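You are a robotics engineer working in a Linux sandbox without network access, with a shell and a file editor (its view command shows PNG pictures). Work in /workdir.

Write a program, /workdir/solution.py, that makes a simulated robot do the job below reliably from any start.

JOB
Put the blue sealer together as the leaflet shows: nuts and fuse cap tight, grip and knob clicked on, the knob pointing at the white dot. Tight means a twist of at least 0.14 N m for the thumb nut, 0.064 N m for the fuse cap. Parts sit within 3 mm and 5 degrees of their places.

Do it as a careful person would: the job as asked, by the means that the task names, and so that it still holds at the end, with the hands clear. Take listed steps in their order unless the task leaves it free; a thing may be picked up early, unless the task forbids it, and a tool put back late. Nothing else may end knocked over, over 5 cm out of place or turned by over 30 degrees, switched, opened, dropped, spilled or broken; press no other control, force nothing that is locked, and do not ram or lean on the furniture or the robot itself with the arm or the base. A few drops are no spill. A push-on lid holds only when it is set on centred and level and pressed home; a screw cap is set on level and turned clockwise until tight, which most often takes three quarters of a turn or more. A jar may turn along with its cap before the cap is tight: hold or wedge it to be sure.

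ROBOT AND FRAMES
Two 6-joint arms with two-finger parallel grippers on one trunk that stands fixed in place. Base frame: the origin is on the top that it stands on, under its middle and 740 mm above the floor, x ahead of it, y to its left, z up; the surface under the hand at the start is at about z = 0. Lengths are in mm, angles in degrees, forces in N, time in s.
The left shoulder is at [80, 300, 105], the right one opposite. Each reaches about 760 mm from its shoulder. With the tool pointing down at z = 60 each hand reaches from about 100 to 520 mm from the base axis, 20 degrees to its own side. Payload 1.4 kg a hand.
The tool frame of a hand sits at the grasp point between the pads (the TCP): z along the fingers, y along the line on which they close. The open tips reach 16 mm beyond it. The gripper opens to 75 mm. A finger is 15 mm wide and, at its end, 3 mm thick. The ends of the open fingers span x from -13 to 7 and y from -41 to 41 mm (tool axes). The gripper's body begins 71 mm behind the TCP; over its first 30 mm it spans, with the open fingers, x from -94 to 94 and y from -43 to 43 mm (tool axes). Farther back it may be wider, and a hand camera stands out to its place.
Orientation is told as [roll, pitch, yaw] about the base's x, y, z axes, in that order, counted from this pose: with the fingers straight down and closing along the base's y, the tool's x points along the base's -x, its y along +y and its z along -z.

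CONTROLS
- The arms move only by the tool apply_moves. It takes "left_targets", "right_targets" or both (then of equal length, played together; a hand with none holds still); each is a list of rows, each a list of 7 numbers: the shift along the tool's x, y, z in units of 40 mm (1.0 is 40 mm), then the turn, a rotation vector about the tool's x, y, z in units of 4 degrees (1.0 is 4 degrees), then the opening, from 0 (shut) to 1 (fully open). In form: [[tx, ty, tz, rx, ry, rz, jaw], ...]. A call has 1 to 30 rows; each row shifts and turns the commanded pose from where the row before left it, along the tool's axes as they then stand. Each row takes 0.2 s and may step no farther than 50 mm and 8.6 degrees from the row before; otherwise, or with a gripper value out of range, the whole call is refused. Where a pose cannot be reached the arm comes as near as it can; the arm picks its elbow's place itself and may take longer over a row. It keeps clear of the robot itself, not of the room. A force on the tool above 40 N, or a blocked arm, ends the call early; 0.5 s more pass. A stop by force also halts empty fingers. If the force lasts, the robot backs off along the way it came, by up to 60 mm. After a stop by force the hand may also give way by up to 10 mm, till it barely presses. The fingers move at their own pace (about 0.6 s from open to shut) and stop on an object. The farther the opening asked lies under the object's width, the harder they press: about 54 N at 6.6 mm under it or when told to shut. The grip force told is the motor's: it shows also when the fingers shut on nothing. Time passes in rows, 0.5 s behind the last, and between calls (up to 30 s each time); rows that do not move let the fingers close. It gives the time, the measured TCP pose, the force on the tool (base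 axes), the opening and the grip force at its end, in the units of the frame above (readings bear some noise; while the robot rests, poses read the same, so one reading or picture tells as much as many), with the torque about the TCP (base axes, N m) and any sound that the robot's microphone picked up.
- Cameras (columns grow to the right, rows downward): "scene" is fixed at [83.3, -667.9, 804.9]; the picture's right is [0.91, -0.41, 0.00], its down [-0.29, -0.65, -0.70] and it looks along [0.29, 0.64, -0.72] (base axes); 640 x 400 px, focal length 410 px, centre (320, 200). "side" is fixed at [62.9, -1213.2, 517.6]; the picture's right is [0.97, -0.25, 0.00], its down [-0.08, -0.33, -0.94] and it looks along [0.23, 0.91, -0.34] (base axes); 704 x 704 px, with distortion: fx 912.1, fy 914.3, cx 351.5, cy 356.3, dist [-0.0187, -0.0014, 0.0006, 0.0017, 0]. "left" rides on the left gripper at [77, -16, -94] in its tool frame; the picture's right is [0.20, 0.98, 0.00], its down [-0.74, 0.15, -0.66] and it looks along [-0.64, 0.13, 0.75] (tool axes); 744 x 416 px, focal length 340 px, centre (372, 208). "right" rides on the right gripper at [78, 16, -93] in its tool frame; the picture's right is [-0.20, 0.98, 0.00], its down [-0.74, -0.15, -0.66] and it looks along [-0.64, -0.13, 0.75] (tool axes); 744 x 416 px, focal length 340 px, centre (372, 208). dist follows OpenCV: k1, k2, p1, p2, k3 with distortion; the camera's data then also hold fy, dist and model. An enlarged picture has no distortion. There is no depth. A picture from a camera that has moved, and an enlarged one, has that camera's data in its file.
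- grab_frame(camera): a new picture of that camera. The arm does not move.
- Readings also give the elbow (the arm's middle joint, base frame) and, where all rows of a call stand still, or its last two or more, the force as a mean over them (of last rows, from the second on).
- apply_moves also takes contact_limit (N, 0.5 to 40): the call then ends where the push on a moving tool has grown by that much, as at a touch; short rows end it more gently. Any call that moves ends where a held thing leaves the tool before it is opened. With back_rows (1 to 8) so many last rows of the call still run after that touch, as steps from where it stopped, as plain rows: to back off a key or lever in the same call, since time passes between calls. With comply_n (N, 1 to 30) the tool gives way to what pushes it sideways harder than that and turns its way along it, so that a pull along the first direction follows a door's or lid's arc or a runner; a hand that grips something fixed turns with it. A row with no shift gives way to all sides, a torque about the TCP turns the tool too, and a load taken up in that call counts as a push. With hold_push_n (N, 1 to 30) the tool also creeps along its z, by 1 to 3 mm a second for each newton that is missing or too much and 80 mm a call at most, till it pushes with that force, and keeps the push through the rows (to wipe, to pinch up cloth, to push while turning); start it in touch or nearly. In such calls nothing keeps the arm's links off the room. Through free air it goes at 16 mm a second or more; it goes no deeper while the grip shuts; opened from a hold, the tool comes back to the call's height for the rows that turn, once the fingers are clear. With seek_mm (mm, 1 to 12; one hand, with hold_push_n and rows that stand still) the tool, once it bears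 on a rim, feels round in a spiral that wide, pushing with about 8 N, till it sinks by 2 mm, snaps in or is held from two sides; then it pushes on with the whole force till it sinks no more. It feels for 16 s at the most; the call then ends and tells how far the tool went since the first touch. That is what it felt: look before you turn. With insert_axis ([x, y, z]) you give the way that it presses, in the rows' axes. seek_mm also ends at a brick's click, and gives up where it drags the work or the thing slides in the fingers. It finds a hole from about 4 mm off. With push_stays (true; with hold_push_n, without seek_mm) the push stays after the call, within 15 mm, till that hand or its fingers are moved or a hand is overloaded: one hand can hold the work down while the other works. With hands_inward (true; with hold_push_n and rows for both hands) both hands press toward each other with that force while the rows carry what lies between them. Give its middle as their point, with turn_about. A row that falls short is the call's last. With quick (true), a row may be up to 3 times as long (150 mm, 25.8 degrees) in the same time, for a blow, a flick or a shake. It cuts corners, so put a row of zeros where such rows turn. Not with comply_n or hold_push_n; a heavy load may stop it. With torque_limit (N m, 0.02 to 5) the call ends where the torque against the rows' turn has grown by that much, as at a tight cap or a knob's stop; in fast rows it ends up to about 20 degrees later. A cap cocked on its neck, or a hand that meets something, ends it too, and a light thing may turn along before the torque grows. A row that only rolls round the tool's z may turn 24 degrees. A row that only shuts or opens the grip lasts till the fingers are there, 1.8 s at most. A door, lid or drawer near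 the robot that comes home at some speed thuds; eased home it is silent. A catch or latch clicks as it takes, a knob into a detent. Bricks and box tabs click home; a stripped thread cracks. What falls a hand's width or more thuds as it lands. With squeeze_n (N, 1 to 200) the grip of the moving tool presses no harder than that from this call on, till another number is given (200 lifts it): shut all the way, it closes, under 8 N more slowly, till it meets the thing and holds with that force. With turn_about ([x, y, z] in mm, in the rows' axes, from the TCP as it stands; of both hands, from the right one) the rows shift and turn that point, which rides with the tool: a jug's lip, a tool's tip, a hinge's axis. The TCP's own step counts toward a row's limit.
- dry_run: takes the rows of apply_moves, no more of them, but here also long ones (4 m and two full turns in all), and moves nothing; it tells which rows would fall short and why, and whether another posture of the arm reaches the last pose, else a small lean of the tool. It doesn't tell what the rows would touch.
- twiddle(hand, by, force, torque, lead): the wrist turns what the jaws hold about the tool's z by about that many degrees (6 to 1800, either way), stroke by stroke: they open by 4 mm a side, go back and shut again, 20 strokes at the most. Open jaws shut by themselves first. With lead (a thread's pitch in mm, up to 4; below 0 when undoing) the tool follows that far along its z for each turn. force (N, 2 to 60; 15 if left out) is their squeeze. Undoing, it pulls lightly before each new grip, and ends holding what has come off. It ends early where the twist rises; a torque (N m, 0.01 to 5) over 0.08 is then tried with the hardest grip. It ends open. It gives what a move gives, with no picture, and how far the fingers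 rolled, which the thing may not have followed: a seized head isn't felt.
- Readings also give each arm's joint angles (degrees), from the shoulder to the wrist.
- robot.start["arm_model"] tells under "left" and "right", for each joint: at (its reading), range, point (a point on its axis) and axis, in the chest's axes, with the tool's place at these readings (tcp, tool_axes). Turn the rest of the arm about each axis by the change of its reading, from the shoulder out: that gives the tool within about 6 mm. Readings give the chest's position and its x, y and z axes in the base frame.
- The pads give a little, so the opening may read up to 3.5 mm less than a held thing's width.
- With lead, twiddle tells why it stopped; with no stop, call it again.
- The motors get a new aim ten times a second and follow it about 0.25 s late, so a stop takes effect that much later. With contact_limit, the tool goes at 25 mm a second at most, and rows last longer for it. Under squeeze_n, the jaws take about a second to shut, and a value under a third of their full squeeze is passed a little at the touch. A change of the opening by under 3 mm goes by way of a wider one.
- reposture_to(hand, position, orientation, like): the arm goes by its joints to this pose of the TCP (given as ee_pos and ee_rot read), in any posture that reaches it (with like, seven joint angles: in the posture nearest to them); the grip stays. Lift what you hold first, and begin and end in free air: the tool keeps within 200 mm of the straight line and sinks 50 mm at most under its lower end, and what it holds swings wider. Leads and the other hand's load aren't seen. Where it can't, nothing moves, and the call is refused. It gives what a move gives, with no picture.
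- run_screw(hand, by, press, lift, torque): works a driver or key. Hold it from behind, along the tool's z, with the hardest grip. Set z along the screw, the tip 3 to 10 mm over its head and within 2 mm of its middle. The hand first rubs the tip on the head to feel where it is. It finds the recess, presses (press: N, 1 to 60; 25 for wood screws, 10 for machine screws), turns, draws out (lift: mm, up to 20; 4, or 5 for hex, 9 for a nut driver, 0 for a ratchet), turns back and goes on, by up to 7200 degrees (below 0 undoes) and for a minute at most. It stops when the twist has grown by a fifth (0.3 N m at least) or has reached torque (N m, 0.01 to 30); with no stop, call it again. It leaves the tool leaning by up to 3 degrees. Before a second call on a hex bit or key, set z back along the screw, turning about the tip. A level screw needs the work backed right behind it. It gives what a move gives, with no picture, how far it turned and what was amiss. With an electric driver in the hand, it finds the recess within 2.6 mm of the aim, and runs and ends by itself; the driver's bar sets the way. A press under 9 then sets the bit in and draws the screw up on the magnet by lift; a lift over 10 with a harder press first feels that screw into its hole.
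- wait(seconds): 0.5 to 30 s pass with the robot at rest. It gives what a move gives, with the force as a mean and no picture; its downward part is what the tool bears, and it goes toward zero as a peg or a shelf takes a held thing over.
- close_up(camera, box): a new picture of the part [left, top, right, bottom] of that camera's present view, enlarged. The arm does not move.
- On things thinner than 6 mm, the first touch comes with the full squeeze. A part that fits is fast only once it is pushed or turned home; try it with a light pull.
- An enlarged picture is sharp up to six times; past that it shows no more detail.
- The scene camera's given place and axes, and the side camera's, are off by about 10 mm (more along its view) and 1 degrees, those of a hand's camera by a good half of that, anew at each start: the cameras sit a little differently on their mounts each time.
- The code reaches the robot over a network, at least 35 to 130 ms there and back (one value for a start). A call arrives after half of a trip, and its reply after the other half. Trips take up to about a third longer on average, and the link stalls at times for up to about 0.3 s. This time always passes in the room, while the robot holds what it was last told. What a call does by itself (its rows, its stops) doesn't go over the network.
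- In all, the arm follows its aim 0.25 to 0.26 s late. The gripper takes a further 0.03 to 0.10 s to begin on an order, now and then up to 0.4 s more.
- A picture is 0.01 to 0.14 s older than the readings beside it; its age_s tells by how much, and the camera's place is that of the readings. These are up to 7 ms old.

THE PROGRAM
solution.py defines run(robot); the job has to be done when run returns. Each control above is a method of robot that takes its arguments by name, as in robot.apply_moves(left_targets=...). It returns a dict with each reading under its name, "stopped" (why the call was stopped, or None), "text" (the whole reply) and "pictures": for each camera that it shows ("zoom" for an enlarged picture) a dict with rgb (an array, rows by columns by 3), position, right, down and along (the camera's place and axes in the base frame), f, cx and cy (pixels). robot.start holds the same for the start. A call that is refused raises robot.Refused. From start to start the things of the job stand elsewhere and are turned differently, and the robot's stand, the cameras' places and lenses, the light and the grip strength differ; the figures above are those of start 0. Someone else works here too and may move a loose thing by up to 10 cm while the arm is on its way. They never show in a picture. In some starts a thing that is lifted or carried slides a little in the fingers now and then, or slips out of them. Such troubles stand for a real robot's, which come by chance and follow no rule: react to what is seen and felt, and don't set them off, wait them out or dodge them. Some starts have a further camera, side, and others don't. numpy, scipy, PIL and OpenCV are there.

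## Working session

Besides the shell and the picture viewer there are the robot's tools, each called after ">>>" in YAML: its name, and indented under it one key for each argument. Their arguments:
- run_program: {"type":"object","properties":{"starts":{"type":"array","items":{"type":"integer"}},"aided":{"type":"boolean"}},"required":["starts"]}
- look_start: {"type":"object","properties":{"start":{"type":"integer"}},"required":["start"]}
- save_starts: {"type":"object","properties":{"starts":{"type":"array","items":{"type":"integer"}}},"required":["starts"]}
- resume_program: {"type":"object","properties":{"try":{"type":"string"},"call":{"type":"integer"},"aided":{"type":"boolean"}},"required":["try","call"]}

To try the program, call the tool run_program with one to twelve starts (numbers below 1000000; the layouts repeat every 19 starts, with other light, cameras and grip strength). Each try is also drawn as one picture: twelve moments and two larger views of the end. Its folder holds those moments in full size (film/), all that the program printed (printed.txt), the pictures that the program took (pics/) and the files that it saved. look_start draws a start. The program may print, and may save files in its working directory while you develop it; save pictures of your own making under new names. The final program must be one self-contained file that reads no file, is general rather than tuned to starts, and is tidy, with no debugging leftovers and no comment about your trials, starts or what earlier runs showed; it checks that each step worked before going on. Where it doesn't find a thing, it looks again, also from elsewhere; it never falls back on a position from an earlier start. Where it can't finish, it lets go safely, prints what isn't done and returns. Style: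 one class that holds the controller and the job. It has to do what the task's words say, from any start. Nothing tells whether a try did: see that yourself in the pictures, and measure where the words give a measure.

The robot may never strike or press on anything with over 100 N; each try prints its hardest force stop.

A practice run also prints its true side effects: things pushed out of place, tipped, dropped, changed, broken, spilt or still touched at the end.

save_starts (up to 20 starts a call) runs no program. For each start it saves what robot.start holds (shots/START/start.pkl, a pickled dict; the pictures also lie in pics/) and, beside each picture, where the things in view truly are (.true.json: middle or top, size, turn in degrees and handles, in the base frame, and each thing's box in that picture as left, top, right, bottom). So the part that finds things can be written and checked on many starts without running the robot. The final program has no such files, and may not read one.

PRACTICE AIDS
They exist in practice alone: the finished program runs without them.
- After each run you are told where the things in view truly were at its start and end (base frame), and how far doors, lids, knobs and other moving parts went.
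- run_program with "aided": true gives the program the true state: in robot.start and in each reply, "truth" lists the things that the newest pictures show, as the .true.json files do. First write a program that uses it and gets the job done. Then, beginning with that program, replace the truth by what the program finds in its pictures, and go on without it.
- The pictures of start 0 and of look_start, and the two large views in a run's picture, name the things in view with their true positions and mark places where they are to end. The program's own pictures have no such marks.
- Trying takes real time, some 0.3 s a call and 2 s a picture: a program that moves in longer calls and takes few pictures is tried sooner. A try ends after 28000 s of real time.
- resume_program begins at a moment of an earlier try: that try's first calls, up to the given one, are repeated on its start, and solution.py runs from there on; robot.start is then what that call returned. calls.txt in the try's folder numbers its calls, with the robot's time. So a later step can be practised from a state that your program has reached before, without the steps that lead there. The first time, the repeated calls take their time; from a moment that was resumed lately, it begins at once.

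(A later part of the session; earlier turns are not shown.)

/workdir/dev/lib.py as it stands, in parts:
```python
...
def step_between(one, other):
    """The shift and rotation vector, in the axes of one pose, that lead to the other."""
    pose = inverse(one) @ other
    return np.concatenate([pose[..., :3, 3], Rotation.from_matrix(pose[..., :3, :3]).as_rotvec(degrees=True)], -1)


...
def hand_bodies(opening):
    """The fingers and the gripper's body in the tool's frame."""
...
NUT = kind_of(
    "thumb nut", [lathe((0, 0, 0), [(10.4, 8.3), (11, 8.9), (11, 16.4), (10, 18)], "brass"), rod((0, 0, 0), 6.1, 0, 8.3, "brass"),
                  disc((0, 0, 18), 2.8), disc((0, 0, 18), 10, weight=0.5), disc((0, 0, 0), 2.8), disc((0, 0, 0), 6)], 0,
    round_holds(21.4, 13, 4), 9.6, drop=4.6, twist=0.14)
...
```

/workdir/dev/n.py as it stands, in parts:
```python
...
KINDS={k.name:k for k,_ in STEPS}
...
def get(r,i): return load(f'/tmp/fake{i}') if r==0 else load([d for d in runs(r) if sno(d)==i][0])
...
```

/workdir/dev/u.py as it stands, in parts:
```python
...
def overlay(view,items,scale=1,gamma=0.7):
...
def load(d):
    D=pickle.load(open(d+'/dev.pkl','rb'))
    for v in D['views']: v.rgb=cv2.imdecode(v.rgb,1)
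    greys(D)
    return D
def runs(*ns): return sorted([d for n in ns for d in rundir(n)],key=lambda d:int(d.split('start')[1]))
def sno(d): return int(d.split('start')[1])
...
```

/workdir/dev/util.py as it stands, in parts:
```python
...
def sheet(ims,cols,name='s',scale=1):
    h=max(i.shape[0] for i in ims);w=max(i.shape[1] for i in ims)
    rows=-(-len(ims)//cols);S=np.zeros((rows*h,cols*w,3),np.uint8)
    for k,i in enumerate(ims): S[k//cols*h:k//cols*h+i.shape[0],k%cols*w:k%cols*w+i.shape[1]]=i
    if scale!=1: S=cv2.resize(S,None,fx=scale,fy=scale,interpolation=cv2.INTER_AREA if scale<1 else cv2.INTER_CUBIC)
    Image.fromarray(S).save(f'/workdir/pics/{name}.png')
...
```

```bash
cd /workdir/dev; export OMP_NUM_THREADS=1; python - <<'E'
from n import *
D=get(24,43);V={v.n:v for v in D['views']}
n=[n for n in D['notes'] if n[2]=='passing'][0];ld=[m for m in D['notes'] if m[2]=='load' and m[0]==n[0]][0]
ks,tool,seen,inh,op=n[6:11]
print(ks,step_between(tool,seen))
ims=[overlay(V[k],[(hand_bodies(op),tool),(NUT.bodies,ld[7])]) for k in ks]
sheet(ims,2,'s',0.9)
for k in range(811,820):
    r=D['log'][k-1][2]
    if 'left_ee_pos' in r: print(k,r['left_ee_pos'],r['right_ee_pos'],r['left_wrist_force'],r['right_wrist_force'],r['left_joint angles'],[ (t['centre']) for t in r.get('truth',[]) if t['name']=='thumb nut' and t['centre'][0]<250])
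E
```

```text
[736, 737, 738, 739] [ 5.  -9.3  1.5 -1.6  0.7  0.3]
811 [208.5, -2.6, 123.9] [193.1, -64.6, 115.0] [-0.1, 0.1, 0.1] [0.8, 0.7, -0.1] [41.0, -17.7, 0.0, 155.0, -18.5, 25.7, -84.3] [[190.0, -64.0, 101.0]]
816 [202.8, -12.5, 110.7] [193.1, -64.7, 114.9] [0.3, 0.7, 1.4] [-0.2, 0.4, 0.2] [44.7, -13.5, 0.0, 160.3, -35.8, 30.2, -78.2] [[190.0, -64.0, 101.0]]
817 [200.1, -23.5, 110.3] [193.0, -64.8, 114.9] [-1.0, -0.1, 0.1] [0.2, 0.0, -1.7] [47.3, -11.4, 0.0, 159.8, -39.0, 32.9, -76.7] [[190.0, -64.0, 101.0]]
818 [195.5, -35.2, 102.8] [189.9, -71.6, 111.9] [-0.2, 5.4, 0.8] [1.2, -2.3, -0.4] [50.2, -7.7, 0.0, 159.4, -43.0, 35.6, -74.4] [[186.0, -72.0, 98.0]]
819 [196.0, -36.0, 103.5] [191.3, -68.8, 113.2] [-1.1, 0.4, 0.2] [0.9, -0.4, -1.3] [50.2, -7.6, 0.0, 159.3, -43.4, 35.6, -74.3] [[188.0, -69.0, 99.0]]
```

View /workdir/pics/s.png

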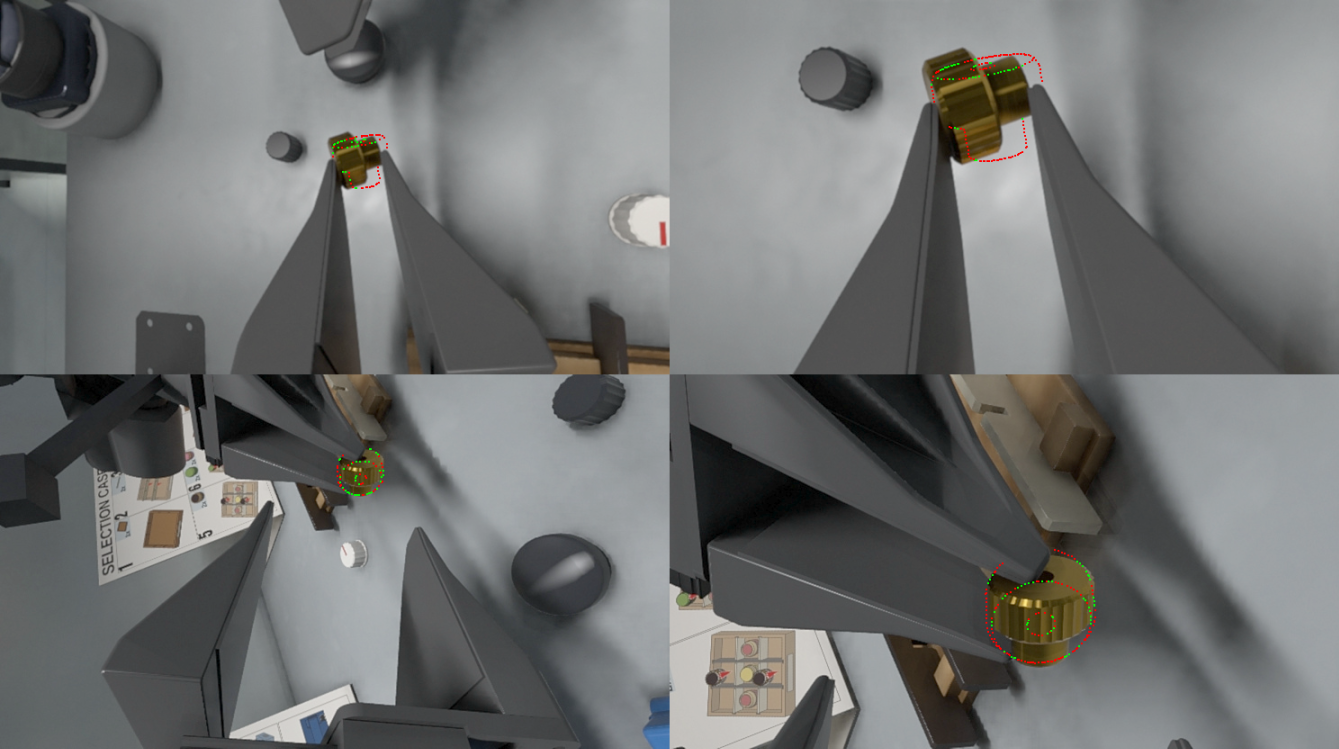

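```bash
cd /workdir/dev; export OMP_NUM_THREADS=1; python - <<'E'
from n import *
D=get(24,43);V={v.n:v for v in D['views']}
ims=[]
for n in [n for n in D['notes'] if n[2]=='passing'][1:3]:
    ld=[m for m in D['notes'] if m[2]=='load' and m[0]==n[0]][0]
    ks,tool,seen,inh,op=n[6:11]
    print(ks,n[4],step_between(tool,seen),ld[4])
    ims+=[overlay(V[k],[(hand_bodies(op),tool),(NUT.bodies,ld[7])]) for k in ks[1::2]]
for n in D['notes']:
    if n[2]=='before' and 712<n[0]<800: ims.append(overlay(V[n[6]],[(NUT.bodies,n[7])]));print(n[0],n[4])
sheet(ims[:6],2,'s',0.8)
E
python tr.py 24 43 712 783 nut | grep -v "^7.. [lr] .*74\.[0-9]   *$" | cut -c1-200
```

```text
[774, 775, 776, 777] 0.4876338528045039 [-10.6   7.1  -9.5  -1.8  -1.4  -2.8] 0.15752691737155325
[812, 813, 814, 815] 0.3445730075003795 [-8.1 -8.4  4.5 -0.3  1.9 -2. ] 0.8620186280668451
719 0.5073502430549035
759 0.8752048116334727
798 0.8613310213442202
712 reposture_to  nut[434, 343, 75]y108t0 nut[400, 48, 10]y-150t63 nut[434, 159, 75]y-145t0 nut[459, 251, 69]y135t0
713 l 12 1095 [221. 295. 237.] [ -2. -36.   2.] [0. 0. 1.] 75.1    
      > guess thumb nut
      > examined thumb nut [0.47] [400.2  51.9  11. ] [-1.  0.  0.]
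      > plan thumb nut right 9.32 True True 0.94 True
718 r 11 1111 [377.  64.  88.] [ -4.  19. 160.] [ 0.  1. -0.] 37.7    
      > before thumb nut 0.51 [ 0.  -2.2  1.3 -2.6  0.   0. ] 719
720 r 5 1113 [381.  60.  59.] [ -2.  19. 164.] [ 0.  1. -0.] 35.7    
721 r 5 1114 [384.  60.  54.] [ -3.  19. 164.] [1. 1. 2.] 35.7    
722 r 5 1116 [390.  55.  46.] [ -3.  19. 162.] [ 1. -0.  1.] 35.7    
723 r 5 1118 [391.  57.  45.] [ -3.  19. 162.] [ 0. -0.  0.] 35.7    
724 r 9 1120 [396.  53.  25.] [ -2.  19. 162.] [-0.  1.  1.] 35.7    
725 r 6 1122 [395.  52.  18.] [ -2.  20. 162.] [-1.  0.  6.] 35.7    
      > table -0.4 -0.02
726 r 5 1123 [387.  57.  46.] [ -2.  19. 163.] [-1.  1. -1.] 35.7    
727 r 5 1125 [392.  57.  43.] [ -3.  19. 162.] [ 0. -1.  1.] 35.7    
728 r 5 1127 [391.  57.  41.] [ -3.  19. 162.] [ 0. -2.  1.] 35.7    
729 r 8 1129 [395.  54.  27.] [ -2.  19. 162.] [-1. -2.  1.] 35.6    
730 r 1 1130 [397.  56.  28.] [ -3.  20. 162.] [0. 0. 3.] 17.4     nut[407, 52, 11]y-173t73
      > gripped thumb nut 17.4 [ 1.  -1.4 -4.2  0.3  0.5  0.1]
731 r 4 1131 [395.  54.  37.] [ -2.  19. 163.] [-0. -0. -2.] 17.3     nut[405, 50, 18]y-175t75
732 r 3 1132 [394.  53.  56.] [ -1.  19. 163.] [-1. -2. -1.] 17.3     nut[404, 48, 37]y-176t76
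733 r 30 1139 [ 244. -101.  115.] [ 16.  35. -45.] [ 1.  0. -0.] 17.7     nut[237, -91, 96]y-43t89
734 r 5 1141 [ 247. -110.  105.] [-10.  47. -92.] [ 1. -0. -0.] 17.7     nut[242, -96, 88]y-66t72
735 l 11 1144 [236. -49. 124.] [-64.   4.  15.] [0. 0. 1.] 60.8     nut[241, -96, 88]y-66t72
      > passing thumb nut 0.27 [ 5.  -9.3  1.5 -1.6  0.7  0.3] 17.7
      > load thumb nut 0.35 [ 5.3  0.8  3.5  0.  -2.9 -0. ] [0.29, 0.4]
740 l 3 1146 [228. -64. 113.] [-63.   5.  13.] [0. 2. 1.] 35.2    
741 l 5 1148 [229. -73. 109.] [-63.   4.  13.] [1. 0. 0.] 35.2    
742 l 6 1149 [231. -83. 103.] [-63.   4.  13.] [-0.  0.  0.] 35.2    
743 l 1 1150 [230. -80.  98.] [-62.   5.  13.] [-0.  3. -0.] 0.2     nut[246, -104, 80]y-78t83
      > gripped thumb nut 0.2 [-0.3  7.1 -1.2 -1.8  0.1 -0.7]
      > setback Setback('the thumb nut was not caught')
744 l 1 1151 [231. -81. 100.] [-62.   5.  13.] [-2.  4.  0.] 10.0     nut[245, -103, 82]y-78t83
745 l 5 1153 [228. -70. 108.] [-62.   5.  13.] [ 0. -2. -1.] 9.9     nut[245, -101, 84]y-78t83
746 l 3 1154 [223. -44. 124.] [-63.   4.  13.] [ 0. -1.  0.] 9.9    
747 l 6 1156 [222. -44. 144.] [-63.   4.  13.] [-0.  1. -1.] 9.9    
748 l 11 1159 [222. 295. 232.] [ -2. -36.   2.] [0. 0. 0.] 9.9    
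749 r 24 1164 [263. -77.  63.] [ 0. 17. 75.] [-2. -2. -1.] 17.2     nut[267, -86, 45]y77t90
750 r 11 1167 [263. -77.  32.] [ 0. 17. 76.] [0. 0. 0.] 17.2     nut[266, -85, 14]y79t89
751 r 1 1168 [263. -78.  31.] [ 0. 18. 76.] [-1. -1.  1.] 26.3     nut[265, -93, 10]y-97t90
752 r 5 1170 [260. -71.  52.] [ 0. 18. 77.] [-0. -0. -0.] 26.3    
753 r 3 1171 [259. -62.  85.] [ 0. 18. 78.] [-1. -1. -0.] 26.3    
754 r 4 1176 [207. -28. 124.] [ 6. -6. 67.] [2. 2. 1.] 75.2    
756 r 11 1179 [ 347. -113.  111.] [-14. -35. 135.] [1. 1. 1.] 75.2    
      > guess thumb nut
      > examined thumb nut [0.77] [263.8 -91.7  11. ] [-1.  0.  0.]
      > plan thumb nut right 11.14 True True 0.94 True
758 r 19 1188 [244. -84.  76.] [  3. -20.  -1.] [1. 1. 1.] 61.7    
      > before thumb nut 0.88 [-0.   0.6  2.6  5.4 -0.   0. ] 759
760 r 4 1190 [250. -83.  62.] [  3. -20.  -7.] [-1.  0. -0.] 35.9    
761 r 5 1191 [253. -84.  53.] [  3. -20.  -7.] [-1. -0.  0.] 35.9    
762 r 5 1193 [257. -87.  42.] [  3. -20.  -8.] [ 0. -0. -0.] 35.9    
763 r 8 1195 [262. -87.  24.] [  3. -20.  -8.] [-0.  1.  0.] 35.9    
764 r 6 1197 [261. -88.  19.] [  3. -20.  -8.] [-2. -1. 11.] 35.9    
      > table 2.12 0.04
765 r 5 1198 [250. -85.  52.] [  3. -20.  -8.] [ 0. -2. -1.] 35.9    
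766 r 5 1200 [253. -87.  44.] [  3. -20.  -8.] [ 0. -1. -0.] 35.9    
767 r 5 1201 [254. -86.  44.] [  3. -20.  -8.] [-0.  0.  1.] 35.9    
768 r 9 1204 [261. -88.  25.] [  3. -20.  -8.] [-0.  2.  2.] 35.9    
769 r 1 1205 [260. -88.  24.] [  2. -20.  -8.] [-0.  1. -1.] 20.8     nut[265, -94, 11]y-97t90
      > gripped thumb nut 20.8 [ 0.6 -1.9  0.7  0.1  0.1 -0.2]
770 r 5 1206 [260. -89.  39.] [  2. -20.  -8.] [-0. -0. -1.] 20.8     nut[264, -95, 25]y-96t90
771 r 3 1208 [260. -89.  63.] [  2. -19.  -8.] [ 0.  0. -2.] 20.8     nut[264, -95, 48]y-95t91
772 r 16 1211 [312.  86. 133.] [-50. -76. 125.] [0. 0. 1.] 20.8     nut[319, 94, 122]y-95t33
773 l 6 1213 [297. 134. 172.] [-36. -28.  -2.] [0. 1. 0.] 61.6    
777 close_up  nut[319, 94, 121]y-95t33
      > passing thumb nut 0.49 [-10.6   7.1  -9.5  -1.8  -1.4  -2.8] 20.8
      > load thumb nut 0.16 [-8.4 -1.2 13.1 -0.   8.4 -0. ] [0.82, 0.16]
778 l 4 1216 [292. 113. 164.] [-36. -30.   0.] [0. 0. 1.] 33.4    
779 l 5 1217 [295. 107. 157.] [-36. -30.  -0.] [-1.  1.  2.] 33.4     nut[319, 93, 119]y-95t34
780 l 5 1219 [296. 107. 154.] [-36. -30.   0.] [-1.  1.  0.] 33.4     nut[319, 92, 117]y-95t34
781 l 6 1221 [299. 102. 144.] [-36. -29.  -0.] [-1.  3.  2.] 33.6     nut[323, 86, 107]y-96t36
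782 l 1 1222 [302. 100. 143.] [-36. -30.  -0.] [ 0. -0.  1.] 0.2     nut[320, 90, 112]y-95t34
      > gripped thumb nut 0.2 [ 1.   2.8  1.1 -0.2  0.1  0. ]
      > setback Setback('the thumb nut was not caught')
783 l 1 1223 [304. 104. 138.] [-35. -30.  -0.] [-0.  1.  2.] 10.1     nut[320, 90, 111]y-95t35
```

View /workdir/pics/s.png

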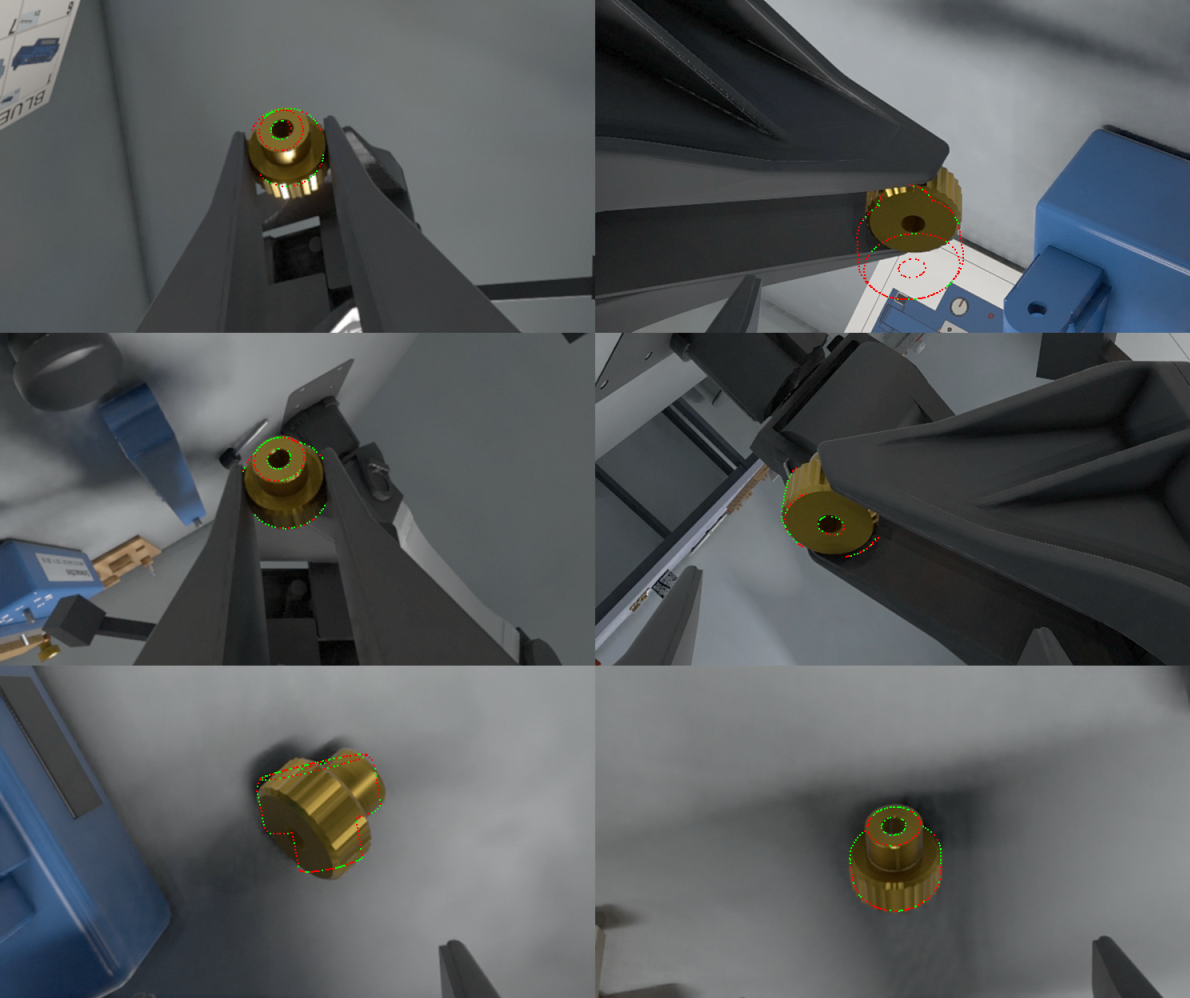

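```bash
cd /workdir/dev; export OMP_NUM_THREADS=1; python - <<'E'
from n import *
import collections
W=collections.defaultdict(list)
for d in runs(23,24):
    D=pickle.load(open(d+'/dev.pkl','rb'));N=D['notes']
    for i,n in enumerate(N):
        if n[2]=='gripped': W[n[3]].append(n[4])
        if n[2]=='setback' and sno(d) in (39,40,41,44,46,51,54,55) and any(x in n[3] for x in('caught','round')):
            print('==',sno(d),n[0],n[3][9:-2])
            k=max(j for j in range(i) if N[j][2]=='plan');name=N[k][3]
            for m in N[k-1:i]:
                if m[2] in('examined','plan','before','gripped') or m[2]=='table' and m[3] is not None: print('   ',m[0],m[2],*[(round(float(x),2) if isinstance(x,float) else np.round(x,2).tolist() if isinstance(x,list) else x) for x in m[3:] if not(isinstance(x,np.ndarray) and x.ndim>1 or isinstance(x,list) and isinstance(x[0],int))])
            last=None
            for c in range(N[k][0]-1,n[0]+1):
                r=D['log'][c-1][2];T=[(t['centre'],t['yaw'],t.get('tilt')) for t in r.get('truth') or [] if t['name']==name]
                if T and T!=last: print('      ',c,T);last=T
            h=N[k][4];print('      F',[D['log'][c-1][2].get(h+'_wrist_force') for c in range(n[0]-2,n[0]+1)],D['log'][n[0]-1][2][h+'_ee_pos'],D['log'][n[0]-1][2][h+'_ee_rot'])
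for k,v in W.items(): print(k,KINDS[k].width,np.sort(v)[[0,1,2,3,4,5,6,len(v)//2,-3,-2,-1]])
E
```

```text
== 41 573 the clamp strip was not caught
    561 examined clamp strip [0.94] [459.1  26.8   4.6] [-0.  0.  1.]
    561 plan clamp strip left 3.84 True False 0.98 False
    563 before clamp strip 0.84 [ 0.6 -0.6  0.5  0.9 -0.   0.1] 563
    567 table -0.11 0.0
    573 gripped clamp strip 0.2 [-1.4  0.5 -4.1 -0.6  0.2 -0. ]
       560 [([555.0, 6.0, 4.0], 175.0, 0), ([458.0, 24.0, 4.0], -85.0, 0)]
       572 [([555.0, 6.0, 4.0], 175.0, 0), ([454.0, 24.0, 4.0], -85.0, 0)]
      F [[2.2, -0.7, 0.9], [0.7, -0.1, -0.2], [2.5, -0.6, 2.5]] [457.5, 23.7, 26.8] [0.4, -11.3, -83.1]
== 44 129 the fingers did not get round the heating element
    124 examined heating element [0.37] [358.6 295.8   3.9] [-0.  0.  1.]
    124 plan heating element left 3.75 True False 0.94 False
    126 before heating element 0.56 [19.3  3.4  0.1  0.  -0.3 -0.5] 126
       123 [([356.0, 288.0, 18.0], -100.0, 0)]
       127 [([357.0, 288.0, 18.0], -100.0, 0)]
       128 [([357.0, 289.0, 18.0], -100.0, 1)]
       129 [([357.0, 289.0, 18.0], -100.0, 2)]
      F [[0.7, -1.9, 4.3], [-0.5, -1.2, 11.0], [-1.9, -1.9, 16.3]] [357.0, 308.2, 34.6] [4.5, -18.9, 78.4]
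== 44 174 the heating element was not caught
    149 examined heating element [0.81] [404.1 283.5   4. ] [ 0.  0. -1.]
    149 plan heating element left 10.88 True True 0.98 True
    151 before heating element 0.76 [-1.8 -3.4  0.  -0.   0.  -0.8] 151
    155 table 0.65 -0.08
    159 gripped heating element 14.5 [ 0.1  0.2  0.2  0.  -0.1  0. ]
    174 gripped heating element 0.0 [ 0.4 -1.2 -0.   0.4  0.2  0.6]
       148 [([399.0, 283.0, 4.0], -100.0, 180)]
       160 [([398.0, 283.0, 18.0], -100.0, 180)]
       161 [([397.0, 283.0, 42.0], -100.0, 180)]
       162 [([424.0, -40.0, 259.0], 7.0, 91)]
       163 [([378.0, -55.0, 174.0], -5.0, 89)]
       164 [([378.0, -55.0, 173.0], -5.0, 89)]
       169 [([377.0, -55.0, 173.0], -5.0, 89)]
      F [[0.1, 1.1, -0.1], [0.4, 1.0, 1.4], [-0.6, -0.1, 0.1]] [488.5, -52.4, 151.4] [88.0, -6.9, -174.9]
== 46 85 the insulating bar was not caught
    78 examined insulating bar [0.79] [150.2 474.5   7.4] [0. 0. 1.]
    78 plan insulating bar left 1.95 True False 1.0 False
    80 before insulating bar 0.61 [ -3.2 -10.5   0.   -0.   -0.   -0.4] 80
    85 gripped insulating bar 0.0 [ 1.1 -0.4  0.1 -0.   0.1  0.2]
       77 [([150.0, 476.0, 7.0], 59.0, 0)]
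       79 [([143.0, 450.0, 7.0], 60.0, 0)]
       80 [([135.0, 424.0, 7.0], 60.0, 0)]
       81 [([125.0, 386.0, 7.0], 59.0, 0)]
      F [[0.6, 0.3, 0.3], [0.4, 0.0, 0.3], [-0.2, 0.4, 1.0]] [158.7, 457.4, 25.3] [0.9, 2.2, 57.8]
== 46 526 the strip cover was not caught
    519 examined strip cover [0.71] [218.5 264.2  23.9] [-0.3  0.1 -0.9]
    519 plan strip cover left 11.8 True True 0.99 True
    521 before strip cover 0.51 [-3.4  2.6  1.5 -0.2 -0.1  0.1] 521
    526 gripped strip cover 24.1 [ 3.1  0.5  0.4 -0.2  0.8  0. ]
       518 [([215.0, 267.0, 35.0], 155.0, 23)]
       526 [([211.0, 269.0, 37.0], 155.0, 16)]
      F [[-0.3, 0.0, -0.1], [-0.8, -0.2, 0.1], [-1.0, -0.1, 1.1]] [256.1, 249.8, 60.1] [6.4, 3.2, -24.5]
== 46 560 the fingers did not get round the strip cover
    554 examined strip cover [0.39] [216.9 255.3  16.2] [ 0.1  0.1 -1. ]
    554 plan strip cover left 12.12 True True 0.99 True
    556 before strip cover 0.62 [16.7  2.1  1.8 -0.3 -0.2  5.6] 556
       553 [([214.0, 256.0, 34.0], -174.0, 23)]
       560 [([213.0, 256.0, 34.0], -174.0, 22)]
      F [[1.6, -0.5, 5.2], [1.2, -1.3, 10.3], [3.7, -0.6, 19.5]] [267.0, 260.9, 53.7] [-3.8, 5.0, 3.1]
== 46 696 the clamp strip was not caught
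    681 examined clamp strip [0.71] [561.5 -95.4   4.8] [ 0. -0.  1.]
    681 plan clamp strip right 6.99 False False 0.98 False
    683 before clamp strip 0.68 [-1.2  0.7 -0.2 -0.6  1.1 -0.3] 683
    692 table 1.25 -0.58
    696 gripped clamp strip 0.0 [-1.6  0.5 -2.7  0.2 -0.3 -0.1]
       680 [([455.0, 251.0, 56.0], 86.0, 1), ([560.0, -91.0, 4.0], -131.0, 0)]
       696 [([455.0, 251.0, 56.0], 86.0, 1), ([562.0, -92.0, 4.0], -129.0, 0)]
      F [[-2.3, -1.2, -0.1], [0.9, 0.7, 1.0], [1.7, 0.5, 1.6]] [525.8, -126.1, 26.7] [-0.1, -11.9, 45.9]
== 55 484 the fingers did not get round the clamp strip
    475 examined clamp strip [0.89] [186.2 -71.9   4.3] [-0. -0.  1.]
    475 plan clamp strip left 3.08 True False 1.0 False
    477 before clamp strip 0.81 [-1.6 -0.4 -0.3  0.4  0.7  0.2] 477
    481 table -4.5 -0.94
       474 [([184.0, -73.0, 4.0], -89.0, 0), ([513.0, -167.0, 4.0], -171.0, 0)]
       481 [([193.0, -72.0, 10.0], -88.0, 87), ([513.0, -167.0, 4.0], -171.0, 0)]
       482 [([194.0, -73.0, 10.0], -88.0, 93), ([513.0, -167.0, 4.0], -171.0, 0)]
       483 [([193.0, -73.0, 10.0], -88.0, 90), ([513.0, -167.0, 4.0], -171.0, 0)]
      F [[-0.8, 2.2, -0.5], [-1.1, -0.4, 5.5], [0.2, -2.9, 9.6]] [181.2, -78.3, 36.5] [1.7, -1.0, -89.8]
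== 55 590 the clamp strip was not caught
    580 examined clamp strip [0.73] [ 512.  -164.2    4. ] [0. 0. 1.]
    580 plan clamp strip right 6.8 False False 0.98 False
    582 before clamp strip 0.75 [13.1 -9.3  1.  -0.8 -0.8 -0.3] 582
    586 table 1.35 0.03
    590 gripped clamp strip 0.0 [ 2.1 -0.5  2.3 -0.1  0.4  0.1]
       579 [([428.0, 165.0, 56.0], -81.0, 179), ([510.0, -163.0, 4.0], -177.0, 0)]
       581 [([428.0, 165.0, 56.0], -81.0, 179), ([514.0, -166.0, 4.0], -177.0, 0)]
       582 [([428.0, 165.0, 56.0], -81.0, 179), ([531.0, -177.0, 4.0], -177.0, 0)]
       583 [([428.0, 165.0, 56.0], -81.0, 179), ([583.0, -212.0, 4.0], -176.0, 0)]
      F [[-0.7, 0.0, 0.6], [1.2, -0.2, 0.9], [-0.1, 1.0, -0.2]] [519.9, -173.2, 17.9] [0.8, -8.3, 2.8]
insulating bar 14 [ 0.   0.   0.1  0.1  0.1  0.2  0.3 12.9 13.2 13.3 13.3]
heating element 4 [ 0.   2.5  2.6  2.6  2.7  2.7  2.7  2.9  3.  14.5 14.9]
thumb nut 21.4 [ 0.   0.   0.2  0.2  0.2 16.8 17.4 20.5 21.2 21.7 23.5]
strip cover 24.6 [23.9 24.  24.  24.  24.  24.  24.1 24.2 24.4 24.4 24.5]
clamp strip 20 [ 0.   0.   0.2 18.5 18.5 18.6 18.7 19.1 19.5 19.5 19.5]
fuse 6 [5.2 5.2 5.2 5.2 5.2 5.3 5.3 5.4 5.6 5.7 5.7]
timer knob 26 [24.4 24.4 24.7 24.7 24.9 25.  25.  25.5 25.9 25.9 25.9]
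fuse cap 19.4 [ 0.   0.   0.   3.9 14.9 15.  15.1 18.4 19.1 19.6 20.4]
pressure arm 28 [27.2 27.2 27.3 27.4 27.4 27.5 27.5 27.6 28.8 28.9 29.5]
hinge pin 17.8 [14.8 16.2 16.3 16.3 16.4 16.4 16.4 16.5 16.8 16.9 17. ]
palm grip 39.2 [37.4 37.8 37.8 37.8 37.9 37.9 37.9 37.9 38.1 38.2 38.3]
```

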